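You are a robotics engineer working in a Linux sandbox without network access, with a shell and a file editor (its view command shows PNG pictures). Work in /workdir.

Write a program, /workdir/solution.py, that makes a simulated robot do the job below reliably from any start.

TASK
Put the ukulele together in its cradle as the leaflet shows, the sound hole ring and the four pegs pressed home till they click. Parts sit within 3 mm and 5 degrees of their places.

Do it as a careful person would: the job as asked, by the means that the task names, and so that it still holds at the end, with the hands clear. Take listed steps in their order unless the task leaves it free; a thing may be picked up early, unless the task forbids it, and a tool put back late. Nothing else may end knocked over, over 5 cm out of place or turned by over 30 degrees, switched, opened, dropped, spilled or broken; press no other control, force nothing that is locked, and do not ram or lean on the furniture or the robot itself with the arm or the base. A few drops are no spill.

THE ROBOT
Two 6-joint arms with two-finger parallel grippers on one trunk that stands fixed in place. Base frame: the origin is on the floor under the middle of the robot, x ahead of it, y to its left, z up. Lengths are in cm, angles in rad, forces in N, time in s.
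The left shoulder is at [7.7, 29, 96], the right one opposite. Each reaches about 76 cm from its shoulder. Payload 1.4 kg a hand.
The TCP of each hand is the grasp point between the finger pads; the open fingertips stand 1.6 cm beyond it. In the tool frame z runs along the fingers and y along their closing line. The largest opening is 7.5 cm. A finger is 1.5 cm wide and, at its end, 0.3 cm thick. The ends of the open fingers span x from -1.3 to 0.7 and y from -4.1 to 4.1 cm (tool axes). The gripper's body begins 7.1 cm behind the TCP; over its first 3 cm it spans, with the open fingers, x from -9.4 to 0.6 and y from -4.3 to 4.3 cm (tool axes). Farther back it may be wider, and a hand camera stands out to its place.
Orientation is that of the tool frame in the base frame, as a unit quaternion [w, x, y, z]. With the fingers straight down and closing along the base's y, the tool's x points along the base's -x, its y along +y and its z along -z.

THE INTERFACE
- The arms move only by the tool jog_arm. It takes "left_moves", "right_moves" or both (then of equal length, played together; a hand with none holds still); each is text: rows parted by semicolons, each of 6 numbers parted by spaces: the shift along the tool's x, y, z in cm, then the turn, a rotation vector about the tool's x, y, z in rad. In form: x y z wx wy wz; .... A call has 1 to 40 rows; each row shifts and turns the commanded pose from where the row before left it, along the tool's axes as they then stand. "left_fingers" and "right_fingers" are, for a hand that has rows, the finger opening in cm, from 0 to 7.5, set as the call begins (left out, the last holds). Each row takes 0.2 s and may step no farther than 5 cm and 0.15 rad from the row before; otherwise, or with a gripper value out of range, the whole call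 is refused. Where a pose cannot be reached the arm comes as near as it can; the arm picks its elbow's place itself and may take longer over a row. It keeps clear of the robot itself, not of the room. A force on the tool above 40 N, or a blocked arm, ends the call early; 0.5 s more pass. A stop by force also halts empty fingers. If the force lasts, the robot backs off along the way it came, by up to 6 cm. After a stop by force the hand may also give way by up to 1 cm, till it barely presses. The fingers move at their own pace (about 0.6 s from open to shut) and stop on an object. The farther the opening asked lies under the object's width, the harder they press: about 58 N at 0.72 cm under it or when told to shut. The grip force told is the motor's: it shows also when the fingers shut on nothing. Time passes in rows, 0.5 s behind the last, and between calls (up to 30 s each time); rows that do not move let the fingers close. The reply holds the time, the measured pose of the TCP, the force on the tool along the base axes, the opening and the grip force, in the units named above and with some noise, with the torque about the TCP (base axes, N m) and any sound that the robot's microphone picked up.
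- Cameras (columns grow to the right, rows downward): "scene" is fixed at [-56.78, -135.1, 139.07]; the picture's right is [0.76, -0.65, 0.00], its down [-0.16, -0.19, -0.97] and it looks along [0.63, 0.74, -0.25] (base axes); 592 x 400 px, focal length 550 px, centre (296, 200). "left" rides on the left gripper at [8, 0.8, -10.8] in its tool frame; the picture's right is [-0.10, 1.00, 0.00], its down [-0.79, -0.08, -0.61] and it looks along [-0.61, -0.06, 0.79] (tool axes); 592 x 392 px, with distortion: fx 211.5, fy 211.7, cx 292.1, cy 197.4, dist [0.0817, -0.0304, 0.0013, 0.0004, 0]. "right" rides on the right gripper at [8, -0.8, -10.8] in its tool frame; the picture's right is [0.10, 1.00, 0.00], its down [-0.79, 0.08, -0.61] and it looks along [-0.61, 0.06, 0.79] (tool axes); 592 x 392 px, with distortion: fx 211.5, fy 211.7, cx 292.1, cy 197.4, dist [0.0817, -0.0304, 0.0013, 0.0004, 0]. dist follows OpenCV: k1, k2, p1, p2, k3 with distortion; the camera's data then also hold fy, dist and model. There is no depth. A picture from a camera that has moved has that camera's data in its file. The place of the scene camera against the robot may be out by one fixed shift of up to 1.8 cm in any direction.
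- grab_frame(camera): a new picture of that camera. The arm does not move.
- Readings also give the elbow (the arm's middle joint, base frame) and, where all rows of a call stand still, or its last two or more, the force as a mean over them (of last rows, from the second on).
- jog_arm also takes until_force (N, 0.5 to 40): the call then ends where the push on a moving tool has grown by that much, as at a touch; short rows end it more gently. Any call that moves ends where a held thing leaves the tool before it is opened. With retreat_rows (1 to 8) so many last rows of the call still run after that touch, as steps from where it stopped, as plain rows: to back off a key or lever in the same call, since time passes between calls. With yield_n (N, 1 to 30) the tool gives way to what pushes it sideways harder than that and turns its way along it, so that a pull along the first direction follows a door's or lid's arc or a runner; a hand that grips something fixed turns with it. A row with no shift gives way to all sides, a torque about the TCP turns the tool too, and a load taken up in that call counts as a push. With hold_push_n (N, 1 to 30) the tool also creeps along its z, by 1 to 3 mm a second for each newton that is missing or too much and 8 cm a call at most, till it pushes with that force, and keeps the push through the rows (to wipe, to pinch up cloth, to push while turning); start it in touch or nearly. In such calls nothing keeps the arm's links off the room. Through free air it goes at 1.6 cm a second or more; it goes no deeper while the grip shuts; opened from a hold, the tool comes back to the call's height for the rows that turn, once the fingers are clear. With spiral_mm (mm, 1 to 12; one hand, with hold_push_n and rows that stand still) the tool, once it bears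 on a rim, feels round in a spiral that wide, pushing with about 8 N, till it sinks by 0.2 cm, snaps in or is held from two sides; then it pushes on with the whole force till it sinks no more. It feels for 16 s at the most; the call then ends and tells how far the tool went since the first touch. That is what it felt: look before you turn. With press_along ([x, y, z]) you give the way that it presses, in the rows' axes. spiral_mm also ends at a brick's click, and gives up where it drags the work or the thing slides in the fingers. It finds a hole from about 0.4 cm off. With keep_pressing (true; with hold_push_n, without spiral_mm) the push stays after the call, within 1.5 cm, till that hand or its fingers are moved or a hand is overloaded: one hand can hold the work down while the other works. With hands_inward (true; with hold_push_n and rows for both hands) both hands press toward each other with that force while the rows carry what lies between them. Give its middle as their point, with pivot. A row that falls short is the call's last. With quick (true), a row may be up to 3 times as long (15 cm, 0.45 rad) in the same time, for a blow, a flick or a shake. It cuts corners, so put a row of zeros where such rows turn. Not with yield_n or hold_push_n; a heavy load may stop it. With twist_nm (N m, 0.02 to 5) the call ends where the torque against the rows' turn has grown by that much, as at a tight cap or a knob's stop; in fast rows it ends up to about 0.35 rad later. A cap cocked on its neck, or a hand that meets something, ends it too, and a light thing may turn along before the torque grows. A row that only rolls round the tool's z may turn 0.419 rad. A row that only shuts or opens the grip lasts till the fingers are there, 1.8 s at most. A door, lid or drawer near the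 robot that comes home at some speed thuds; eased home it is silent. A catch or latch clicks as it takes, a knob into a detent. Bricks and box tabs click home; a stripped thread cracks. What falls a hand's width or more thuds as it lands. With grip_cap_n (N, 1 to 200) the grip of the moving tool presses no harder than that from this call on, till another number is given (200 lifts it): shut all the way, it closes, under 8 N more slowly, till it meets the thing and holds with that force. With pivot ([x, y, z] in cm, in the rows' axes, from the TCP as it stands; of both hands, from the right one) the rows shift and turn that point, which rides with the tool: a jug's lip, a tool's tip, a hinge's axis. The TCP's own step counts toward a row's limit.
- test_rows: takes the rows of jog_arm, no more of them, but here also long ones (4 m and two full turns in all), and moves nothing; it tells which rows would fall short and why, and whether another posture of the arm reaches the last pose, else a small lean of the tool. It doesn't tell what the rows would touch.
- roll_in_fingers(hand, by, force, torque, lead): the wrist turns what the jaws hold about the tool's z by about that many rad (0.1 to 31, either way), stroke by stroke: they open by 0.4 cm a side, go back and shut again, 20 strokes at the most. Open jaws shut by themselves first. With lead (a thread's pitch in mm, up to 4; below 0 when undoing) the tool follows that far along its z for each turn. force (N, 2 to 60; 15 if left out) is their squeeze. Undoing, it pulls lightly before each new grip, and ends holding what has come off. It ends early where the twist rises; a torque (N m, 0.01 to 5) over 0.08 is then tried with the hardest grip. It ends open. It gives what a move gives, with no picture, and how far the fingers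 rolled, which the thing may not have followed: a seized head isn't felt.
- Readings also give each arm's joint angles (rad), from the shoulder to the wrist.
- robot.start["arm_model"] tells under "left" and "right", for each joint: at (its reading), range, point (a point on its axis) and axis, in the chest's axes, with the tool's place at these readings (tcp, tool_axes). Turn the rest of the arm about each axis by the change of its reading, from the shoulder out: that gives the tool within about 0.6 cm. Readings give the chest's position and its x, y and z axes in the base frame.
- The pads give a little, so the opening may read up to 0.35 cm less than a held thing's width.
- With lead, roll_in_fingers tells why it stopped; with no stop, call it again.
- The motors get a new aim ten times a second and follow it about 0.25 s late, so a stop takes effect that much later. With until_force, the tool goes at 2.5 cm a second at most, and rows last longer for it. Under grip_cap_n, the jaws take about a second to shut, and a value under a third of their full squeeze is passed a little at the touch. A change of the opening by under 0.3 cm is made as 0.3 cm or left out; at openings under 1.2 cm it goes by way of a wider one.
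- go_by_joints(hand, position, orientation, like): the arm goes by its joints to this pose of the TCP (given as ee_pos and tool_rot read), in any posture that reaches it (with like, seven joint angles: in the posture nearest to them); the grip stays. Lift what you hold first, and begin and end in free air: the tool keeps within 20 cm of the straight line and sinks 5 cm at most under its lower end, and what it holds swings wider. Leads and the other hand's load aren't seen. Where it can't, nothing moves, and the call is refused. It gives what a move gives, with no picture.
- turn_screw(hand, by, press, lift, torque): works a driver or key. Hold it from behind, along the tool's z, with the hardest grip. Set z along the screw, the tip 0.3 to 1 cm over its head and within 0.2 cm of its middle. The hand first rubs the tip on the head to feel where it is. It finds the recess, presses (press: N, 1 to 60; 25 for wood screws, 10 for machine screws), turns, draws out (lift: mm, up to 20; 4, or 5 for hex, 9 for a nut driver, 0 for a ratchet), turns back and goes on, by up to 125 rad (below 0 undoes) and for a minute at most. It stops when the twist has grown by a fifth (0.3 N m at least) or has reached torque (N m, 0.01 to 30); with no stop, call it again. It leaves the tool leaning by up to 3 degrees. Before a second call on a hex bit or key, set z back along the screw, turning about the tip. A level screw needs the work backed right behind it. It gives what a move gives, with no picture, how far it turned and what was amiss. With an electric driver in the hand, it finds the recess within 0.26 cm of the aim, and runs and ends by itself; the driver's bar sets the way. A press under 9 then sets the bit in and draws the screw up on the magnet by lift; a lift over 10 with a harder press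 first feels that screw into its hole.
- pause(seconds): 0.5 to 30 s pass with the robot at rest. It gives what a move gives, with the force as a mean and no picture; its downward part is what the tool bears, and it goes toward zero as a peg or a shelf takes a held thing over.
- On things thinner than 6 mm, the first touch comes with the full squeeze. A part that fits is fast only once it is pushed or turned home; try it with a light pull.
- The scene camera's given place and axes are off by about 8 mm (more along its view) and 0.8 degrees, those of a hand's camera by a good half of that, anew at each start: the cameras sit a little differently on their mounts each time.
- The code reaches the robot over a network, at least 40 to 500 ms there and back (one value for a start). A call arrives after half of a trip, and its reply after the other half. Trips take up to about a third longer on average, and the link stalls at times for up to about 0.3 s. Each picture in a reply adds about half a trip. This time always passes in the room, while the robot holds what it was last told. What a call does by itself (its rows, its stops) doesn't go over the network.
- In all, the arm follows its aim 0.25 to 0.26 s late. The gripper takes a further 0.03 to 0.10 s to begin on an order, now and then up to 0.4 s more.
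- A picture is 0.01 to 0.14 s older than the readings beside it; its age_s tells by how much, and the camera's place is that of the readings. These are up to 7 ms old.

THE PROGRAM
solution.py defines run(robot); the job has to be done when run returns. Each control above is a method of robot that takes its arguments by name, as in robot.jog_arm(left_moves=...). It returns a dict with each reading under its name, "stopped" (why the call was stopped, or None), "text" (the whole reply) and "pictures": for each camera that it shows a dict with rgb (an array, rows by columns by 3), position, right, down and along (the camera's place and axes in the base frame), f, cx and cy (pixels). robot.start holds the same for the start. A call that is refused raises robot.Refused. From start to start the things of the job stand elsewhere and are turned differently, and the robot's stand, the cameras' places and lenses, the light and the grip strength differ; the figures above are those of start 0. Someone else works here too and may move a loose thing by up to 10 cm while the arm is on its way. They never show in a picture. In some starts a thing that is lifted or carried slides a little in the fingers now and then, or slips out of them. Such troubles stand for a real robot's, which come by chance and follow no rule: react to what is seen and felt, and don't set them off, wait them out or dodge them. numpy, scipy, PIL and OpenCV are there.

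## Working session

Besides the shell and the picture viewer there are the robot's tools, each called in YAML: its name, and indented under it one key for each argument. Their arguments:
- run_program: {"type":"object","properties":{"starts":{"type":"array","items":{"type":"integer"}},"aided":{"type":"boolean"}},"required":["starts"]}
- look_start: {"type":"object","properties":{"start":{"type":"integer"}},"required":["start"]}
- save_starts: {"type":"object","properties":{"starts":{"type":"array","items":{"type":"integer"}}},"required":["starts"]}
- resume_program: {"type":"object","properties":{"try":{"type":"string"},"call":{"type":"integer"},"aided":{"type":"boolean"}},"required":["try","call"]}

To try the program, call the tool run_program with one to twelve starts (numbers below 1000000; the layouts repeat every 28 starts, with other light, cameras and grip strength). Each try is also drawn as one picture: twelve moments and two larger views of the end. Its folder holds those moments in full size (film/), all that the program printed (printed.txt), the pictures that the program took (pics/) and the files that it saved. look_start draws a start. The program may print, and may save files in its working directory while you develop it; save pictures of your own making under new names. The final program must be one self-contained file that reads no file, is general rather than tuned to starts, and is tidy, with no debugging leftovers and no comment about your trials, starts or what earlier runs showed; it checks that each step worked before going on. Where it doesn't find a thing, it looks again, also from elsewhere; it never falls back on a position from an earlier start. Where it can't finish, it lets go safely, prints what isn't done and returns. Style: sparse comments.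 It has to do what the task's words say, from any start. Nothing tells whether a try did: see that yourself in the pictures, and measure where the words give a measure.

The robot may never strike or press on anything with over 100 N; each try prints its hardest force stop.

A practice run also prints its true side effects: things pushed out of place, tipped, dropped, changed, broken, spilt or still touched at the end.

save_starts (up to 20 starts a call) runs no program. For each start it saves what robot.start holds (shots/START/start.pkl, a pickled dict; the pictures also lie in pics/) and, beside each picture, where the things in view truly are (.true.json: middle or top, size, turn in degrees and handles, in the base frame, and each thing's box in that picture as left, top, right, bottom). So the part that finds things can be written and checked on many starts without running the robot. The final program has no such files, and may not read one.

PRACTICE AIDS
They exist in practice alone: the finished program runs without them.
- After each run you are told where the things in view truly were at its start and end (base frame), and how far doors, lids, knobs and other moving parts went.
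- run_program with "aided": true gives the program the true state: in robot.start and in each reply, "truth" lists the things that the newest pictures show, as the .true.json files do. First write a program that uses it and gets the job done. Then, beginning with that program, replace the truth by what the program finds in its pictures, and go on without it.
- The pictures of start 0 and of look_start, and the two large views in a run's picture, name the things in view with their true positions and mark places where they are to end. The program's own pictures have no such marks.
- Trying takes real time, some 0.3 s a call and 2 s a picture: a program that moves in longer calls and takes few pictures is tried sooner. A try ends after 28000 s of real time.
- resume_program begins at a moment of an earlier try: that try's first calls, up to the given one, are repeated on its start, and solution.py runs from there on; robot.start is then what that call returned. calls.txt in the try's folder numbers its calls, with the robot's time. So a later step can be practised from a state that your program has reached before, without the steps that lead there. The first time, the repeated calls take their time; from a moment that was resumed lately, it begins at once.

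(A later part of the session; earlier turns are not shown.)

```bash
cd /workdir/dev; cat src/h_scene.py
```

```text
# ---------------------------------------------------------------- the scene

PARK = ((22, 42, 99), 30, 0)
THIN = ('nut', 'saddle', 'peg')
SEARCHED = ((4, 21), (-10, 22), (-15, -5), (-13, -24), (11, 13), (-5, -46), (3, -25), (12, 0), (-24, 5), (2, -48), (-24, -30), (0, 0))


class Scene:
    """What is known of the kit, and the moves that serve to see it."""

    def __init__(self, robot):
        self.robot, self.arms = robot, [Arm(robot, name) for name in SIDES]
        self.body = Part('body')
        self.body.found = True
        self.fixtures = [Thing(name, shape, mute=name in ('table', 'rails')) for name, shape in FIXTURES.items()] + [self.body]
        self.parts = [Part(kind) for kind in ('neck', 'fretboard', 'ring', 'bridge', 'peg', 'peg', 'peg', 'peg', 'nut', 'saddle')]
        self.table, self.neck = self.named('table'), self.named('neck')
        self.views, self.random = [], np.random.default_rng(0)

    def named(self, name):
        return next(thing for thing in self.fixtures + self.parts if thing.name == name)

    def other(self, arm):
        return self.arms[arm is self.arms[0]]

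    def standing(self):
        return [part for part in self.parts if part.found and not part.riding]

    def things(self, arm):
        return self.fixtures + self.standing() + ([arm.held] if arm.held else []) + hand_things(arm.opening)

    def space(self, without=None):
        return Space([(part.shape, part.T) for part in self.standing() if part is not without], self.table.T)

    def picture(self, arm):
        view = View(self.robot.grab_frame(camera=arm.name)['pictures'][arm.name], arm.T, arm.mount)
        view.cov, view.opening = arm.doubt()[1] + spread(.1, .2), arm.opening
        dump(self, arm, view) #DEV
        return view

    def station(self, arm, place, heading, lean):
        """Goes to a pose given in the base frame, well above the table."""
        arm.swing(backward(arm.side, pose(np.multiply(place, (1, arm.side, 1)), leaning(heading * arm.side * DEG, lean * DEG))), 7.5)

    def locate(self, arm):
        """Finds the camera's place on the hand and the board's place before the arm."""
        for place, lean in (((40, 25, 97), 16), ((36, 18, 102), 10), ((42, 32, 104), 8), ((34, 26, 96), 24)):
            self.station(arm, place, 0, lean)
            view, hand = self.picture(arm), hand_things(arm.opening)
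            start, cov = view.T, view.cov
            fingers, mounts, view.mount = hand_things(arm.opening, False), [], np.eye(4)
            for x, z in itertools.product((-.4, .4), (-1.3, 0, 1.3)):
                view.T, view.cov = arm.mount @ pose((0, x, z)), spread(.5, .25)
                mounts.append((agreement(view.fit(fingers, [view], (16, 10, 6, 3, 2)), fingers)[0], view.T))
            share, view.mount = max(mounts, key=lambda mount: mount[0])
            log('mount', share, gap(arm.mount, view.mount)) #DEV
            for seed in range(3 * (share > .75)):
                view.T, view.cov = start, cov
                align_by_colour(view, hand, seed)
                view.cov = spread(1.5, 3)
                view.fit(self.fixtures + hand, [view], (16, 10))
                view.cov = spread(1., 2)
                if agreement(view.fit(self.fixtures + hand, [view], (10, 6, 3)), self.fixtures)[0] > .6:
                    arm.mount = view.mount
                    arm.learn(view.T, view.cov)
                    arm.mismatches = 0
                    self.views.append(view)
                    log('located', arm.name, arm.errors[:3], arm.errors[3:9] / DEG) #DEV
                    return
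        raise Trouble('the board was not found')

    def park(self, arm):
        T = arm.pose_at(backward(arm.side, pose(np.multiply(PARK[0], (1, arm.side, 1)), leaning(PARK[1] * arm.side * DEG, 0))))
        if norm(gap(arm.T, T)[:3]) > 3:
            self.travel(arm, T, alone=False)

    def raised(self, arm, T, height):
        """Joint angles for a pose above T, drawn toward the shoulder as far as the reach demands."""
        inward = unit((shoulder(arm.side) + arm.errors[:3] - T[:3, 3]) * (1, 1, 0))
        options = arm.joints(np.array([moved(T, height * (Z + share * inward)) for share in (0, .15, .3, .6, -.3, -.6)]))
        return options[np.argmax(np.minimum(leeway(options), .1))]

    def travel(self, arm, T, opening=None, alone=True):
        """Takes the hand to a pose, over whatever lies between; to be alone, it sends the other one aside."""
        if alone:
            self.park(self.other(arm))
        space, goal = self.space(), arm.joints(T)
        load = apply(arm.held.T, arm.held.shape.points) if arm.held else np.zeros((0, 3))
        width, best = max(arm.opening, opening or 0), None
        for up, down in sorted(itertools.product((0, 3, 6, 10, 15), repeat=2), key=sum):
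            stops = [self.raised(arm, arm.T, up), self.raised(arm, T, down)]
            poses = np.array([arm.pose_at(q) for q in np.linspace(*stops, 4 + int(abs(stops[1] - stops[0]).max() / .06))])
            room = space.room(arm, moved(poses, -1.2 * Z), width, load).min()
            if min(map(leeway, stops)) > -.05 and (best is None or room > best[0]):
                best = room, up, down, stops
                if room == len(MARGINS):
                    break
        if best is None or best[0] < 1:
            raise Trouble('there is no free way for the %s hand' % arm.name)
        _, up, down, stops = best
        log('travel', arm.name, best[:3], T[:3, 3]) #DEV
        if up:
            arm.line(arm.pose_at(stops[0]), 2.5)
        arm.swing(stops[1] if down else goal, opening)
        if down:
            arm.line(T, 2.)

    def look(self, arm, *focus):
        """Takes a picture and corrects the arm's pose and the near parts' by it; the parts in focus have to show."""
        view, things = self.picture(arm), self.things(arm)
        riders = [rider for part in [self.body, *self.parts] for rider in part.riders]
        free = [part for part in [self.body, *self.parts] if part in things and part not in riders and
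                (part in focus or part.riding or view.range_of(part) < 30)]
        only = self.fixtures + [thing for part in free for thing in part.group()]
        for part in free:
            part.expect(part in focus)
        before = {body: (body.T, body.cov) for body in [view, *free]}
        for reaches in ((12, 6, 3, 2), (24, 16, 10, 6, 3, 2)):
            for body, (T, body.cov) in before.items():
                body.move_to(T)
            view.cov = view.cov * (reaches[0] / 12) ** 3
            result = view.fit(things, [view, *free], reaches, only)
            share, count = agreement(result, {*self.fixtures, *(part for part in free if not part.riding and result[part][0] > .5)})
            if share > .55:
                break
        log('look', arm.name, '%.2f %d' % (share, count), gap(before[view][0], view.T) * (1, 1, 1, 57, 57, 57), *['%s %.2f %d' % (p.name, *result[p]) for p in free]) #DEV
        if share < .45:
            for part in free:
                part.move_to(before[part][0])
            snap(view, things) #DEV
            arm.mismatches += 1
            raise Trouble('a picture does not match the scene')
        arm.mismatches = 0
        arm.learn(view.T, view.cov)
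        self.views = self.views[-5:] + [view]
        if arm.held: log('  held', gap(before[arm.held][0], arm.held.T) * (1, 1, 1, 57, 57, 57), apply(arm.T @ arm.held.T, arm.held.middle), np.arcsin((arm.T @ arm.held.T)[2, :2]) / DEG, truth(arm.held)) #DEV
        for part in free:
            if part is not self.body and not part.seat and result[part][0] < .7 and result[part][1] > 12:
                self.refit(view, things, part, result[part][0], *before[part])
        snap(view, things) #DEV
        for part in focus:
            if not part.found:
                raise Trouble('the %s is not where it was' % part.name)
        return view

    def refit(self, view, things, part, share, T, cov):
        """Tries wider for a part that fits badly, and gives it up if it is clearly gone."""
        best = share, part.T, part.cov
        for k in range(8):
            part.move_to(T)
            part.cov = cov
            if part.riding:
                part.cov = cov + part.slide(4)
            else:
                part.loosen(.4, 6 if part.name not in ('neck', 'fretboard') else 2)
            if k:
                part.move_to(T @ step(self.random.multivariate_normal(np.zeros(6), part.cov)))
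            share = view.fit(things, [part], (10, 6, 3, 2), part.group())[part][0]
            if share > best[0] + .08:
                best = share, part.T, part.cov
        share, T, part.cov = best
        part.move_to(T)
        there, shown = presence(view, things, part)
        log('  refit', part.name, share, there, shown) #DEV
        if shown > .3 and (share < .35 or share < .55 and there < .4):
            self.lose(part)

    def lose(self, part):
        part.last_seen = next((apply(arm.T, part.place) for arm in self.arms if arm.held is part), part.place)
        part.found, self.views = False, self.views[-1:]

    def face(self, part, view):
        """Turns a part that looks much alike from both sides round, if the picture speaks for that."""
        things, T, options = self.fixtures + self.standing() + hand_things(view.opening), part.T, []
        for turn in HALF_TURNS[:2]:
            part.T, part.cov = T @ turn, part.doubt(.1, 1)
            share = view.fit(things, [part], (3, 2), [part])[part][0]
            options.append((share + min(presence(view, things, part)[0], 1), part.T))
        log('  face', options[0][0], options[1][0]) #DEV
        part.T = options[int(options[1][0] > options[0][0] + .08)][1]

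    def guesses(self, part, view, known):
        """Poses that a missing part may have, with the height of what it would lie on: first its holders, then by colour."""
        yield [(T, None) for T in HOLDERS.get(part.name, []) if all(norm(T[:3, 3] - other.T[:3, 3]) > 1 for other in self.standing())]
        heights = self.space().heights
        for floors in [(0, TABLE_Z)] + [(TOP, TOP + .56)] * (part.handled and part.name != 'neck'):
            evidence, found = unexplained(view, known, part.name in THIN and floors[0] == 0), []
            for floor, turn in itertools.product(floors, RESTING[part.name]):
                allowed = lambda plan: ~kept_out(plan, self.table.T) & ((floor <= 0) | (abs(heights[cells(plan)] - floor) < .35))
                found += [(T, floor) for T in candidates(view, evidence, part.shape, turn, floor, allowed, 4)]
            yield found

    def spot(self, part, view):
        """The best pose that one picture offers for a missing part: its score, the pose, its covariance and flatness."""
        known, best = self.fixtures + self.standing() + hand_things(view.opening), (0,)
        for guesses in self.guesses(part, view, known):
            for part.T, floor in guesses:
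                level = part.floor()
                if floor in (0, TABLE_Z) and level not in (floor, None):
                    continue
                part.flat, part.cov = floor is None or level == floor and part.name not in ('neck', 'peg'), part.doubt(.03, .3)
                part.loosen(*((.1, 1) if floor is None else (.6, 3 if part.name in ('neck', 'fretboard') else 9)))
                share, count = view.fit(known + [part], [part], (4, 2) if floor is None else (10, 6, 3, 2), [part], 2)[part]
                there, shown = presence(view, known + [part], part)
                score = share * min(there / .75, 1) * min(shown / .6, 1) * min(count / 25, 1) * min(42 / view.range_of(part), 1) ** .5
                if kept_out(part.place[:2], self.table.T) or part.name == 'saddle' and floor is None and there < .7:
                    score = 0
                if score > best[0] and not any(norm(part.place - place) < 1.5 for place in part.not_at):
                    best = score, part.T, part.cov, part.flat
            if best[0] > .75:
                break
        return best

    def viewpoint(self, point, nearest):
        """An arm and a pose from which its camera has a free and near view of a point."""
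        space, options = self.space(), []
        for arm in self.arms:
            heading = np.arctan2(*(point - shoulder(arm.side) - arm.errors[:3])[1::-1])
            draws = self.random.uniform((-.6, -.15, .15, nearest), (.6, .9, .62, 44), (400, 4))
            turns = np.array([leaning(heading + a, lean) for a, lean, _, _ in draws])
            rays = (turns @ rot(-draws[:, 2:3] * Y))[..., 2]
            poses = np.array([pose(point - d * ray - R @ arm.mount[:3, 3], R) for R, ray, d in zip(turns, rays, draws[:, 3])])
            sight = point - rays[:, None] * np.arange(1.5, 16, .5)[:, None]
            able = (leeway(arm.joints(poses)) > .1) & (space.room(arm, moved(poses, -2.5 * Z), 7.5) == len(MARGINS))
            cost = draws[:, 3] + 14 * rays[:, 2] + 30 * (sight[..., 2] < space.heights[cells(sight)]).any(1) + 5 * abs(draws[:, 0])
            cost += 6 * (norm(arm.T[:3, 3] - poses[:, :3, 3]) > 30) + 12 * (norm(arm.T[:3, 3] - poses[:, :3, 3]) < 5)
            options += [(c, arm, T) for c, T in zip(cost[able], poses[able])]
        if not options:
            raise Trouble('a place cannot be looked at')
        return min(options, key=lambda option: option[0])[1:]

    def look_at(self, point, *focus, nearest=19):
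        arm, T = self.viewpoint(np.array(point, float), nearest)
        self.travel(arm, T, 7.5)
        return self.look(arm, *focus)

    def glance(self, point):
        try:
            return [self.look_at(point)]
        except Trouble:
            if any(arm.mismatches > 1 for arm in self.arms):
                raise
            return []

    def find(self, part, looks=40):
        """Seeks a part in the latest pictures, then in new ones from all over the board.

        A weak find, and a thin part outside its holder, count only if a second picture shows the same.
        """
        places = [np.r_[place, 0] if place[0] < 10 else apply(self.table.T, (*place, 0)) for place in SEARCHED]
        homes = [apply(T, part.middle) for T in HOLDERS.get(part.name, [])]
        if part.last_seen is not None:
            places = sorted(places + [part.last_seen], key=lambda place: norm(place - part.last_seen))
        part.not_at, suspect, views = part.not_at[-2:], None, self.views
        for k in range(looks):
            score, *found = max([(0,)] + [self.spot(part, view) for view in views], key=lambda result: result[0])
            middle = apply(found[0], part.middle) if score > .45 else None
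            log('find', part.name, score, middle) #DEV
            again = suspect is not None and middle is not None and norm(middle - suspect) < 1.5
            plain = part.name not in THIN or middle is not None and any(norm(middle - home) < .5 for home in homes)
            if score > .6 and again or score > .72 and plain:
                part.found, (part.T, part.cov, part.flat) = True, found
                return True
            if suspect is not None:
                part.not_at.append(suspect)
            if k % 14 == 13:
                part.not_at = []
            suspect = None if again else middle
            if suspect is None:
                places.append(places.pop(0))
            views = self.glance(places[-1] if suspect is None else suspect)
        return False


SNAPS = [0] #DEV
DUMPS = [] #DEV
def dump(job, arm, view): #DEV
    DUMPS.append(dict(arm=arm.name, snap=SNAPS[0] + 1, T=view.T, cov=view.cov, mount=view.mount, opening=view.opening, table=job.table.T, parts=[(p.T, p.cov, p.found, p.riding, p.flat, p.seat and job.seats.index(p.seat)) for p in job.parts + [job.body]], truth=TRUTH.get('now'))) #DEV
def snap(view, things): #DEV
    import sys; sys.path.insert(0, '/workdir/dev'); import viz #DEV
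    SNAPS[0] += 1; cv2.imwrite('o%03d.jpg' % SNAPS[0], viz.overlay(None, view, things, 2, spacing=3)); log('  snap', SNAPS[0]) #DEV
```

```bash
cd /workdir/dev; cat src/g_space.py
```

```text
# ---------------------------------------------------------------- room to move

CELL, CORNER, GRID = .1, np.array([-45, -80]), (800, 1350)
MARGINS, TRUNK = (.1, .2, .4, .8), (16, 24)
# The leaflet, and the leads that lie on either side of the board: x, y and height.
KEEP_OUT = ((15.5, 19, -34, 9, 4), (19, 30, -34, 9, 25), (-1.2, 30, 29.7, 55, .4), (-1.2, 30, -80, -57.6, .4))


def cells(points):
    i, j = np.moveaxis(((points[..., :2] - CORNER) / CELL).astype(int), -1, 0)
    return np.clip(i, 0, GRID[0] - 1), np.clip(j, 0, GRID[1] - 1)


def stamp(heights, shape, T):
    corners = apply(T, shape.points)
    (i0, i1), (j0, j1) = cells(np.array([corners.min(0) - .3, corners.max(0) + .5]))
    plan = np.stack(np.meshgrid(np.arange(i0, i1), np.arange(j0, j1), indexing='ij'), -1)
    eye = corners.mean(0) + 300 * Z
    rays = np.c_[(plan.reshape(-1, 2) + .5) * CELL + CORNER - eye[:2], np.full(plan.size // 2, -300.)]
    depth = shape.cast(apply(inv(T), eye), rays @ T[:3, :3])[0].reshape(plan.shape[:2])
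    heights[i0:i1, j0:j1] = np.maximum(heights[i0:i1, j0:j1], eye[2] - 300 * depth)


def fill(heights, outline, z):
    cv2.fillConvexPoly(heights, np.int32((outline - CORNER) / CELL)[:, ::-1].copy(), float(z))


def fixed_heights():
    heights = np.full(GRID, TABLE_Z, np.float32)
    fill(heights, rectangle(-22.5, 9.5, -54, 26), 0)
    for name, shape in [*FIXTURES.items(), ('body', SHAPES['body'])]:
        if name not in ('table', 'board'):
            stamp(heights, shape, np.eye(4))
    return heights


def hand_points():
    """Points on the fingertips and on the rest of the hand; the fourth number is the side that they open to."""
    def finger(levels):
        for z, side in itertools.product(levels, (-1, 1)):
            back, thick = (np.interp(z, (-5.5, -1.13, 1.49), values) for values in ((-6.25, -2.84, -.58), (2.56, .73, .26)))
            yield from ((x, side * y, z, side) for x in np.linspace(back, .62, 3 if z > -2 else 4) for y in (0, thick))

    carriers = [(x, side * 3.3, z, side) for x in (-9, -6, -3, .9) for z in (-6, -9) for side in (-1, 1)]
    palm = [(x, y, z, 0) for x in (-9.4, -4, .9) for y in (-4.7, -1.6, 1.6, 4.7) for z in (-7, -10)]
    camera = [(x, y, z, 0) for x, z in ((4, -11), (7, -10), (9, -9.8), (10.4, -11.4), (10, -13)) for y in (-2, 0, 2)]
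    return np.array(list(finger((1.49, .9, .1)))), np.array([*finger((-1.13, -2.5, -4, -5.5)), *carriers, *palm, *camera])


FIXED_HEIGHTS = fixed_heights()
TIPS, HULL = hand_points()


class Space:
    """The heights of all that is in the way, widened by several margins."""

    def __init__(self, placed, table):
        self.heights = FIXED_HEIGHTS.copy()
        for *sides, z in KEEP_OUT:
            fill(self.heights, apply(table, level(rectangle(*sides), 0))[:, :2], z)
        for shape, T in placed:
            stamp(self.heights, shape, T)
        widened = lambda r: cv2.dilate(self.heights, np.ones((2 * round(r / CELL) + 1,) * 2, np.uint8))
        self.fine = [widened(r) - .04 for r in MARGINS]
        self.coarse = [widened(3 * r) + 1.5 * r for r in MARGINS]

    @staticmethod
    def clear(maps, points):
        """How many of the margins each set of points keeps."""
        where = cells(points)
        return sum((points[..., 2] > m[where]).all(-1) for m in maps)

    def room(self, arm, T, opening, load=np.zeros((0, 3))):
        place = lambda p: p @ np.swapaxes(T[:, :3, :3], 1, 2) + T[:, None, :3, 3]
        opened = lambda p: place(p[:, :3] + np.multiply.outer(opening * np.ones(len(T)) / 2, np.outer(p[:, 3], Y)))
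        wrist = place(-TOOL[None])
        ahead = unit((wrist - shoulder(arm.side) - arm.errors[:3]) * (1, 1, 0))
        ahead = unit(np.cross(np.cross(T[:, None, :3, 2], ahead), T[:, None, :3, 2]))
        motors = [wrist + reach * ahead + 4 * d for reach in (0, 6) for d in (-Z, X, -X, Y, -Y)]
        hull = np.concatenate([opened(HULL), *motors], 1)
        at_trunk = (abs(hull[..., :2] - arm.errors[:2]) < TRUNK).all(-1).any(-1)
        return np.minimum(self.clear(self.fine, np.concatenate([opened(TIPS), place(load)], 1)), self.clear(self.coarse, hull)) * ~at_trunk


# ---------------------------------------------------------------- planning

GAP, HOVER = .6, 5.5
FINGERTIPS, TIP = np.array([(0, 0, 1.2)]), np.array([.6, 0, 1.49])
# Fixtures by which a hand can hold the board: the fingertips' place, the width, a cost.
HANDLES = dict(left=[((x, 20.5, .25), 1.6, cost) for x, cost in ((-4.6, .1), (-3.5, 0), (-2.4, .1), (2.8, .3), (4, .3))] + [((-18, 19.5, .2), 1., .8)],
               right=[((x, -27, z), 2.09, .2 * abs(x)) for x in (-1.5, 0, 1.5) for z in (1.8, 2.6)] + [((-16.5, -33, 1.), 2.04, 0)])
CRAMPED = np.array([np.inf, 2.2, 1, .3, 0])
Route = collections.namedtuple('Route', 'cost arm grasp target')


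def opening_for(width, gap=GAP):
    return np.minimum(width + 2 * gap, 7.5)


def strain(arm, poses, checks=()):
    """Cost of holding each of many stacks of tool poses; infinite out of reach or in collision."""
    slack = np.min([leeway(arm.joints(T)) for T in poses], 0)
    cost = np.where(slack > .02, 14 * np.maximum(.35 - slack, 0) ** 2, np.inf)
    for space, T, opening in checks:
        able = np.isfinite(cost)
        cost[able] += CRAMPED[space.room(arm, T[able], np.broadcast_to(opening, cost.shape)[able])] / len(checks)
    return cost


def strain_lying(arm, grasps, chosen, T, space=None):
    """Cost of the chosen grasps on a part that lies at T (one pose or many)."""
    tool = T[..., None, :, :] @ grasps.T[chosen]
    checks = [(space, backed(tool, d), opening_for(grasps.width[chosen])) for d in ((0, 1.2) if space else ())]
    return strain(arm, [tool, backed(tool, HOVER), moved(tool, 2.5 * Z)], checks)


def strain_seated(arm, seat, space):
    """For each grasp, the least cost of fitting the part with it, and the part's turn in the seat for that."""
    grasps, turns = GRASPS[seat.kind], np.array(SYMMETRIES.get(seat.kind, [np.eye(4)]))
    tool = (seat.T @ turns)[:, None] @ grasps.T
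    ends = [moved(tool, -d * seat.way) for d in (seat.short, seat.entry + 1)]
    opening = opening_for(grasps.width, .35)
    cost = strain(arm, [tool, ends[1], backed(ends[0], 3)], [(space, T, opening) for T in ends])
    cost[:, ~grasps.final] = np.inf
    return cost.min(0), turns[cost.argmin(0)]


def free_spots(part, space):
    """Poses in which the part can be put down on the board, and what it costs that they are cramped."""
    turn = RESTING[part.name][0]
    points = (part.shape.points - part.middle) @ turn.T
    height = -points[:, 2].min()
    spots = np.array([pose((x, y, height), rot(a * DEG * Z) @ turn) @ pose(-part.middle)
                      for x in np.arange(-19, -8, 2) for y in np.arange(-40, 23, 3) for a in range(0, 360, 30)])
    points = part.shape.points[::1 + len(points) // 150] @ np.swapaxes(spots[:, :3, :3], 1, 2) + spots[:, None, :3, 3]
    on_board = (abs(points[..., :2] - (-13.75, -14)) < (7.75, 39)).all((1, 2))
    room = space.clear(space.coarse, points + 1.25 * Z) * (space.clear(space.fine, points + .1 * Z) == 4) * on_board
    return spots[room > 0], CRAMPED[room[room > 0]] / 2


def plan(arms, part, seat, space, later=None):
    """The best next move of a part: into its seat, or to a spot on the board from which that is easier.

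    With `later`, the arms as they will stand to the board when the part is fitted, it is always to a spot.
    """
    grasps = GRASPS[part.name]
    upright = np.flatnonzero(grasps.up @ part.T[2, :3] > .6)
    take, fit, routes = {}, {}, [Route(np.inf, None, None, None)]
    for arm, fitter in zip(arms, later or arms):
        tried = sum(1.2 * (norm(grasps.T - grasps.T[k]).sum(1) < 1.2) for other, k in part.tried if other is arm)
        take[arm] = np.full(len(grasps.T), np.inf)
        take[arm][upright] = (grasps.cost + tried)[upright] + strain_lying(arm, grasps, upright, part.T, space)
        cost, turns = strain_seated(fitter, seat, space)
        k = (take[arm] + cost).argmin()
        routes += [] if later else [Route(take[arm][k] + cost[k], arm, k, (seat, turns[k]))]
        fit[fitter] = cost + grasps.cost + np.where(grasps.up[:, 2] > .6, 0, np.inf)
    best = min(routes, key=lambda route: route.cost)
    if best.cost < 3.5 or np.isfinite(best.cost) and seat.holds(part):
        return best

    def leg(costs, spots, space=None):
        table = np.full((len(spots), len(arms), len(grasps.T)), np.inf)
        for k, (arm, cost) in enumerate(costs.items()):
            chosen = np.argsort(cost)[:60]
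            table[:, k, chosen] = cost[chosen] + strain_lying(arm, grasps, chosen, spots, space)
        return table.reshape(len(spots), len(arms) * len(grasps.T))

    spots, extra = free_spots(part, space)
    extra = extra + 2.5 + .004 * norm(part.place - spots[:, :3, :3] @ part.middle - spots[:, :3, 3])
    first = np.argsort(extra + leg(take, spots).min(1) + leg(fit, spots).min(1).clip(0, 20))[:80]
    put, total = leg(take, spots[first], space), extra[first] + leg(fit, spots[first], space).min(1).clip(0, 20)
    for spot, costs, rest in zip(spots[first], put, total):
        k, grasp = divmod(costs.argmin(), len(grasps.T))
        routes.append(Route(costs.min() + rest, arms[k], grasp, spot))
    return min(routes, key=lambda route: route.cost)


def plan_haul(arm, shift, space):
    """The pose and the width of the best hold on the board for sliding it along x."""
    options = [(pose(place - R @ TIP, R), width, cost) for place, width, cost in HANDLES[arm.name]
               for R in (leaning(0, lean * DEG) for lean in range(10, 50, 5))]
    poses, widths, costs = map(np.array, zip(*options))
    costs = costs - 6 * poses[:, 2, 2] + strain(arm, [backed(moved(poses, d * X), b) for d in (0, shift) for b in (0, 3)],
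                                                [(space, backed(poses, d), opening_for(widths)) for d in (0, 1.2)])
    return costs.min(), poses[costs.argmin()], widths[costs.argmin()]
```

```bash
cd /workdir/dev; for s in 14 13; do echo == $s; sed 's/  */ /g; s/\[ /[/g; s/, /,/g' ../runs/036_start$s/log.txt | awk '/^CHECKPOINT 9/{f=1} f' | grep '^ press r\|^PEG\|^poked\|snap$\|^ROUTE\|^CHECK' | sed 's/ T\[[^T]*$//' | awk '/^ press/{n++; if(n%2==0)print; next} {n=0; print}' | cut -c1-120 ; done | head -150
```

```text
== 14
CHECKPOINT 9 done 6 call 642 pics 65 t 842
ROUTE peg 0.08 right lean/tilt [-15.00 0.00] [-6.61 0.00 1.30] [-6.49 -48.03 1.61] True
poked 2.76 [-2.76 -0.13 -0.02 -0.04 0.62 -1.37] T[48.2,-15.5,79.6] y-93.0 t88
 press r 1.37 -0.14 [0.00 -0.09 -0.25] [0.07 1.64 0.23] T[48.3,-15.7,79.6] y-91.0 t89
 press r 2.80 -0.34 [0.00 -0.10 -0.18] [-0.12 1.71 0.26] T[48.4,-15.7,79.6] y-91.0 t89
 press r 3.74 -0.95 [0.00 -0.16 -0.21] [-0.14 1.44 0.12] T[49.0,-15.7,79.6] y-91.0 t89
 press r 5.35 -1.01 [0.00 -0.17 -0.19] [-0.17 1.72 0.18] T[49.0,-15.7,79.6] y-91.0 t89
 press r 6.92 -1.09 [0.01 -0.19 -0.15] [-0.25 1.65 0.14] T[49.0,-15.7,79.6] y-91.0 t89
 press r 8.50 -1.17 [0.01 -0.19 -0.13] [-0.26 1.62 0.12] T[49.1,-15.7,79.6] y-91.0 t89
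 press r 9.86 -1.44 [0.01 -0.23 -0.09] [-0.22 1.30 0.09] T[49.3,-15.7,79.6] y-91.0 t89
 ! heard: snap
PEG True T[51.0,-15.7,79.6] y-91.0 t89
CHECKPOINT 10 done 7 call 718 pics 72 t 978
ROUTE peg 0.00 right lean/tilt [0.00 0.00] [-6.43 0.00 1.20] [-2.27 -48.01 1.63] True
poked 2.75 [-2.75 0.05 -0.14 0.02 1.75 -0.08] T[48.1,-19.8,79.7] y-92.0 t88
 press r 1.33 -0.29 [0.00 -0.03 -0.13] [-0.66 0.99 0.55] T[48.2,-19.9,79.6] y-91.0 t89
 press r 2.85 -0.48 [0.00 -0.05 -0.10] [-0.50 1.05 0.51] T[48.4,-19.9,79.6] y-91.0 t89
 press r 3.83 -1.10 [0.00 -0.06 -0.04] [-0.82 0.72 0.64] T[51.1,-15.7,79.6] y-91.0 t90
 press r 5.50 -1.18 [0.00 -0.09 -0.08] [-0.74 1.24 0.49] T[51.1,-15.7,79.6] y-91.0 t90
 press r 7.18 -1.26 [0.00 -0.11 -0.04] [-0.61 1.23 0.50] T[51.1,-15.7,79.6] y-91.0 t90
 press r 8.68 -1.48 [0.00 -0.15 -0.03] [-0.66 1.05 0.32] T[49.2,-19.9,79.7] y-91.0 t89
 press r 8.95 -2.66 [0.00 -0.10 0.08] [-0.53 -0.98 0.31] T[51.1,-15.7,79.6] y-91.0 t90
 ! heard: snap
PEG True T[51.1,-15.7,79.2] y-91.0 t90
CHECKPOINT 11 done 8 call 804 pics 79 t 1099
ROUTE peg 0.24 right lean/tilt [-22.50 0.00] [-5.89 0.00 1.32] [1.91 -47.95 1.63] True
poked 2.44 [-2.41 0.27 1.30 0.02 -18.23 -0.14] T[48.9,-19.7,80.1] y-95.0 t90
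 press r 0.78 -1.19 [-0.01 -0.08 -0.81] [-0.06 1.37 -0.81] T[49.6,-15.5,79.6] y-94.0 t90
 press r 1.34 -2.24 [-0.01 -0.05 -1.08] [-0.13 2.12 -0.59] T[49.6,-15.5,79.6] y-94.0 t90
 press r 2.77 -2.71 [-0.01 -0.02 -0.79] [0.37 0.62 -0.90] T[49.6,-15.5,79.6] y-94.0 t90
 press r 4.07 -3.27 [-0.01 -0.01 -0.80] [0.35 0.87 -0.61] T[49.6,-15.5,79.6] y-94.0 t90
 press r 4.46 -4.42 [-0.01 -0.01 -0.76] [0.16 1.47 -0.55] T[49.5,-15.5,79.6] y-94.0 t90
PEG False T[49.6,-15.5,79.6] y-94.0 t90
 press r 0 -2.29 [0.00 -0.12 -0.24] [-0.01 1.17 0.23] T[49.6,-15.5,79.5] y-94.0 t90
 press r 1.29 -2.61 [0.00 -0.03 -0.06] [0.45 -0.43 0.15] T[49.5,-15.5,79.2] y-95.0 t90
 press r 2.60 -2.90 [-0.01 -0.01 0.31] [0.43 -0.44 -0.18] T[49.4,-15.5,79.2] y-95.0 t90
 press r 4.28 -2.87 [-0.01 0.01 0.43] [0.39 -0.79 -0.05] T[49.5,-15.5,79.4] y-95.0 t90
 press r 5.90 -2.90 [-0.01 0.04 0.48] [0.39 -0.71 -0.08] T[49.5,-15.5,79.5] y-95.0 t90
 press r 7.49 -2.95 [-0.01 0.06 0.49] [0.43 -0.52 -0.05] T[49.5,-15.5,79.5] y-95.0 t90
 press r 9.06 -3.03 [-0.01 0.07 0.49] [0.41 -0.40 -0.02] T[49.5,-15.5,79.6] y-95.0 t90
 press r 10.63 -3.10 [-0.01 0.11 0.47] [0.51 -0.31 -0.10] T[49.5,-15.5,79.6] y-95.0 t90
 press r 12.20 -3.17 [-0.01 0.09 0.47] [0.56 -0.46 -0.10] T[49.5,-15.5,79.6] y-95.0 t90
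== 13
CHECKPOINT 9 done 6 call 623 pics 85 t 909
ROUTE peg 0.07 right lean/tilt [-15.00 0.00] [-6.61 0.00 1.30] [-6.65 -47.97 1.65] True
poked 4.61 [-4.60 0.40 -0.06 0.02 1.04 -1.67] T[42.6,-9.6,79.6] y-90.0 t88
poked 4.65 [-4.65 0.07 -0.31 -0.50 2.00 0.30] T[42.6,-10.1,79.4] y-88.0 t87
poked 4.90 [-4.90 -0.04 -0.54 -0.26 1.58 0.06] T[42.3,-10.2,79.1] y-88.0 t87
poked 4.74 [-4.75 -0.06 -0.52 -0.77 2.08 0.22] T[42.5,-10.3,79.2] y-88.0 t87
poked 4.61 [-4.60 0.13 -0.49 -0.49 1.24 0.17] T[42.7,-10.0,79.1] y-88.0 t88
poked 4.81 [-4.80 0.21 -0.41 -0.40 1.75 0.04] T[42.4,-10.0,79.3] y-88.0 t87
ROUTE peg 1.27 right lean/tilt [-15.00 0.00] [-6.61 0.00 1.30] [-13.02 -25.00 0.73] True
poked 4.70 [-4.70 -0.18 -0.24 -0.86 1.36 0.07] T[42.7,-10.3,79.3] y-88.0 t89
poked 4.72 [-4.72 0.03 -0.26 -0.06 1.57 0.58] T[42.7,-10.1,79.2] y-88.0 t89
poked 3.26 [-3.26 -0.08 -0.00 -0.46 0.80 0.74] T[44.2,-10.2,79.5] y-88.0 t90
 press r 1.38 -0.42 [0.00 -0.04 0.05] [-0.23 0.82 -0.02] T[44.5,-10.1,79.5] y-88.0 t90
 press r 2.94 -0.57 [0.00 -0.05 0.09] [-0.32 0.70 0.01] T[44.6,-10.1,79.5] y-88.0 t90
 press r 3.83 -1.25 [0.00 -0.05 0.06] [-0.53 0.86 -0.08] T[45.2,-10.1,79.5] y-88.0 t90
 press r 5.42 -1.36 [0.00 -0.07 0.11] [-0.54 0.90 -0.05] T[45.3,-10.1,79.5] y-88.0 t90
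 press r 6.93 -1.54 [0.00 -0.10 0.13] [-0.55 0.84 -0.02] T[45.4,-10.1,79.5] y-88.0 t90
 press r 8.58 -1.60 [0.00 -0.08 0.11] [-0.34 0.96 0.02] T[45.4,-10.1,79.6] y-88.0 t90
 ! heard: snap
PEG True T[47.1,-10.0,79.4] y-89.0 t90
CHECKPOINT 10 done 7 call 860 pics 114 t 1207
ROUTE peg 0.00 right lean/tilt [0.00 0.00] [-6.43 0.00 1.20] [-2.55 -47.97 1.65] True
poked 2.86 [-2.86 0.07 -0.09 0.42 2.12 0.07] T[44.5,-14.4,79.7] y-88.0 t88
 press r 1.48 -0.30 [0.00 -0.03 -0.06] [0.21 0.54 0.26] T[47.2,-10.1,79.5] y-88.0 t90
 press r 2.99 -0.50 [0.00 -0.04 -0.02] [-0.05 0.86 0.23] T[47.2,-10.1,79.5] y-88.0 t90
 press r 3.93 -1.14 [0.00 -0.04 -0.05] [-0.19 0.66 0.27] T[47.2,-10.1,79.5] y-88.0 t90
 press r 5.47 -1.32 [0.00 -0.03 -0.04] [-0.33 1.09 0.36] T[45.5,-14.4,79.6] y-88.0 t90
 press r 7.13 -1.40 [0.00 -0.02 -0.03] [-0.10 1.05 0.37] T[45.5,-14.4,79.6] y-88.0 t90
 press r 8.75 -1.51 [0.00 -0.05 -0.00] [-0.05 0.97 0.45] T[47.2,-10.1,79.6] y-88.0 t90
 press r 8.63 -3.01 [0.00 -0.05 0.06] [0.24 -0.48 0.36] T[47.2,-10.1,79.6] y-88.0 t90
 ! heard: snap
PEG True T[47.2,-10.1,79.5] y-88.0 t90
CHECKPOINT 11 done 8 call 943 pics 121 t 1351
ROUTE peg 0.36 right lean/tilt [-22.50 0.00] [-5.89 0.00 1.32] [1.58 -47.94 1.65] True
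poked 1.77 [-1.77 0.14 -0.00 -0.47 4.56 -0.41] T[51.9,-12.1,79.8] y92.0 t89
 press r 1.46 -0.24 [0.00 0.01 0.01] [0.84 -1.22 0.03] T[51.7,-12.3,79.7] y89.0 t86
 press r 3.00 -0.45 [0.00 0.02 0.02] [0.89 -1.45 0.08] T[51.7,-12.3,79.8] y89.0 t85
 press r 4.71 -0.52 [0.00 0.01 0.02] [0.81 -1.58 0.09] T[51.7,-12.3,79.8] y89.0 t85
 press r 6.42 -0.59 [-0.00 -0.00 0.02] [0.83 -1.64 0.18] T[51.7,-12.3,79.8] y89.0 t85
 press r 8.11 -0.68 [0.00 0.01 0.04] [0.84 -1.58 0.17] T[51.7,-12.3,79.8] y89.0 t85
 press r 9.82 -0.75 [-0.00 -0.01 0.05] [0.59 -1.54 0.16] T[51.6,-12.3,79.9] y89.0 t85
 press r 11.47 -0.87 [-0.00 -0.01 0.06] [0.62 -1.32 0.23] T[51.6,-12.3,79.9] y89.0 t85
 press r 13.19 -0.94 [-0.00 -0.03 0.10] [0.67 -1.43 0.24] T[51.6,-12.3,79.9] y89.0 t85
PEG False T[51.7,-12.3,79.8] y89.0 t84
 press r 1.66 -0.12 [0.00 -0.01 0.13] [0.31 -1.26 0.06] T[51.7,-12.3,79.7] y89.0 t88
 press r 3.22 -0.30 [-0.00 -0.05 0.16] [0.30 -1.25 0.16] T[51.6,-12.3,79.7] y89.0 t87
 press r 4.86 -0.42 [-0.00 -0.05 0.18] [0.28 -1.47 0.16] T[51.6,-12.3,79.7] y89.0 t87
 press r 6.57 -0.49 [0.00 -0.02 0.17] [0.36 -1.52 0.09] T[51.6,-12.3,79.7] y89.0 t87
 press r 8.26 -0.57 [-0.00 -0.04 0.17] [0.27 -1.37 0.11] T[51.6,-12.3,79.8] y89.0 t87
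 press r 9.96 -0.64 [-0.00 -0.05 0.19] [0.36 -1.59 0.13] T[51.5,-12.3,79.8] y89.0 t86
 press r 11.57 -0.79 [-0.00 -0.08 0.25] [0.27 -1.30 0.16] T[51.5,-12.3,79.9] y89.0 t87
 press r 13.24 -0.88 [-0.00 -0.10 0.24] [0.10 -1.30 0.19] T[51.4,-12.4,79.9] y89.0 t87
PEG False T[51.4,-12.4,80.0] y88.0 t86
 press r 1.74 0.13 [0.00 0.07 -0.10] [0.88 -1.58 0.07] T[51.7,-12.3,79.7] y89.0 t87
 press r 3.30 -0.04 [-0.00 -0.01 -0.05] [0.69 -1.23 0.06] T[51.7,-12.3,79.7] y89.0 t87
 press r 4.97 -0.12 [-0.00 -0.02 -0.05] [0.82 -1.52 0.08] T[51.7,-12.3,79.7] y89.0 t86
 press r 6.66 -0.19 [-0.00 -0.02 -0.04] [0.88 -1.54 0.11] T[51.6,-12.4,79.8] y89.0 t86
 press r 8.34 -0.26 [-0.00 -0.03 -0.01] [0.81 -1.53 0.14] T[51.6,-12.4,79.8] y89.0 t86
 press r 9.97 -0.36 [-0.00 -0.03 -0.01] [0.82 -1.79 0.18] T[51.6,-12.4,79.9] y88.0 t86
 press r 11.61 -0.47 [-0.00 -0.02 0.05] [0.86 -1.51 0.11] T[51.5,-12.4,79.9] y88.0 t86
 press r 13.21 -0.60 [-0.00 -0.07 0.10] [0.80 -1.43 0.13] T[51.4,-12.4,79.9] y88.0 t86
 press r 14.87 -0.68 [-0.00 -0.07 0.13] [0.90 -1.65 0.17] T[51.4,-12.4,80.0] y88.0 t86
PEG False T[51.5,-12.4,80.0] y88.0 t86
ROUTE peg 1.52 right lean/tilt [-22.50 0.00] [-5.89 0.00 1.32] [3.50 -35.34 4.83] True
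 press r 1.10 -0.59 [-0.00 -0.14 -0.05] [0.24 -1.28 -0.12] T[51.5,-12.5,79.5] y86.0 t88
 press r 2.80 -0.66 [-0.00 -0.12 0.02] [0.34 -1.63 -0.12] T[45.4,-14.3,79.6] y-92.0 t90
 press r 4.36 -0.84 [-0.00 -0.13 0.02] [0.06 -1.55 -0.05] T[51.5,-12.5,79.7] y86.0 t88
 press r 6.04 -0.93 [-0.00 -0.12 -0.01] [0.13 -1.85 -0.13] T[51.5,-12.5,79.7] y86.0 t88
 press r 7.70 -1.03 [-0.00 -0.13 0.01] [0.23 -1.80 -0.09] T[51.5,-12.5,79.7] y86.0 t88
 press r 9.39 -1.11 [-0.00 -0.15 0.03] [0.15 -1.68 -0.06] T[51.4,-12.5,79.7] y86.0 t88
 press r 9.88 -2.13 [-0.00 -0.15 -0.05] [0.40 -1.25 0.12] T[50.4,-12.4,79.7] y87.0 t89
 press r 10.27 -3.22 [-0.00 -0.14 -0.01] [0.06 0.42 0.45] T[45.3,-14.3,79.7] y-92.0 t90
 ! heard: snap
PEG True T[45.4,-14.3,79.6] y-92.0 t90
CHECKPOINT 12 done 9 call 1133 pics 135 t 1761
ROUTE peg 0.09 right lean/tilt [-15.00 0.00] [-5.99 0.00 1.30] [5.92 -48.01 1.64] True
poked 2.83 [-2.83 0.01 0.14 0.31 1.54 0.45] T[51.4,-16.6,79.6] y89.0 t89
 press r 1.54 -0.08 [0.00 0.05 0.09] [0.51 -1.44 -0.30] T[51.4,-16.7,79.7] y88.0 t86
 press r 3.05 -0.25 [-0.00 0.03 0.10] [0.64 -1.54 -0.27] T[51.4,-16.7,79.7] y88.0 t86
 press r 4.69 -0.33 [-0.00 0.01 0.11] [0.60 -1.38 -0.27] T[51.4,-16.7,79.7] y88.0 t86
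 press r 6.29 -0.43 [-0.00 0.02 0.09] [0.58 -1.36 -0.20] T[51.4,-16.7,79.8] y88.0 t86
 press r 7.92 -0.51 [-0.00 -0.01 0.11] [0.62 -1.51 -0.20] T[51.3,-16.7,79.8] y88.0 t86
 press r 9.53 -0.61 [-0.00 -0.03 0.17] [0.69 -1.72 -0.19] T[51.3,-16.7,79.8] y88.0 t86
 press r 11.16 -0.68 [-0.00 -0.00 0.19] [0.77 -1.71 -0.21] T[51.3,-16.7,79.9] y88.0 t86
 press r 12.76 -0.78 [-0.00 -0.02 0.22] [0.73 -1.59 -0.18] T[51.2,-16.7,79.9] y88.0 t86
PEG False T[51.3,-16.7,80.0] y88.0 t85
 press r 1.61 -0.09 [0.00 0.05 -0.07] [0.33 -1.35 -0.24] T[51.3,-16.7,79.6] y88.0 t87
 press r 3.19 -0.23 [0.00 0.02 0.00] [0.44 -1.63 -0.24] T[51.4,-16.7,79.7] y88.0 t86
 press r 4.84 -0.31 [0.00 0.02 0.01] [0.38 -1.47 -0.20] T[51.4,-16.7,79.7] y88.0 t86
 press r 6.47 -0.40 [0.00 0.02 -0.01] [0.42 -1.59 -0.17] T[51.3,-16.7,79.8] y88.0 t86
 press r 8.12 -0.48 [0.00 0.02 0.03] [0.42 -1.54 -0.14] T[51.3,-16.7,79.8] y88.0 t86
 press r 9.77 -0.55 [-0.00 -0.02 0.04] [0.38 -1.54 -0.14] T[51.3,-16.7,79.8] y88.0 t86
 press r 11.37 -0.67 [0.00 -0.01 0.07] [0.46 -1.69 -0.23] T[51.2,-16.7,79.9] y88.0 t86
 press r 12.96 -0.79 [-0.00 -0.04 0.13] [0.39 -1.45 -0.22] T[51.1,-16.7,79.9] y88.0 t86
 press r 14.52 -0.94 [-0.00 -0.04 0.20] [0.38 -1.35 -0.17] T[51.1,-16.7,80.0] y88.0 t86
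PEG False T[51.2,-16.7,80.0] y88.0 t86
 press r 1.62 -0.01 [0.00 0.03 -0.14] [0.82 -1.70 -0.35] T[51.3,-16.7,79.7] y88.0 t87
 press r 3.19 -0.15 [0.00 0.04 -0.10] [0.87 -1.68 -0.29] T[51.3,-16.7,79.7] y88.0 t87
 press r 4.84 -0.23 [0.00 0.03 -0.12] [0.90 -1.77 -0.27] T[51.3,-16.7,79.7] y88.0 t87
 press r 6.48 -0.30 [0.00 0.03 -0.10] [0.88 -1.66 -0.25] T[51.3,-16.7,79.7] y88.0 t87
 press r 8.12 -0.39 [0.00 0.01 -0.09] [0.86 -1.58 -0.24] T[51.3,-16.7,79.8] y88.0 t87
 press r 9.76 -0.46 [0.00 0.04 -0.08] [0.85 -1.52 -0.30] T[51.2,-16.7,79.8] y88.0 t87
 press r 11.38 -0.57 [-0.00 -0.01 -0.03] [0.86 -1.63 -0.18] T[51.2,-16.7,79.8] y88.0 t86
 press r 12.96 -0.69 [-0.00 -0.02 -0.01] [0.81 -1.53 -0.29] T[51.1,-16.7,79.9] y87.0 t86
ROUTE peg 1.27 right lean/tilt [-15.00 0.00] [-5.99 0.00 1.30] [3.15 -39.59 5.10] True
ROUTE peg 1.27 right lean/tilt [-15.00 0.00] [-5.99 0.00 1.30] [3.15 -39.59 5.10] True
```

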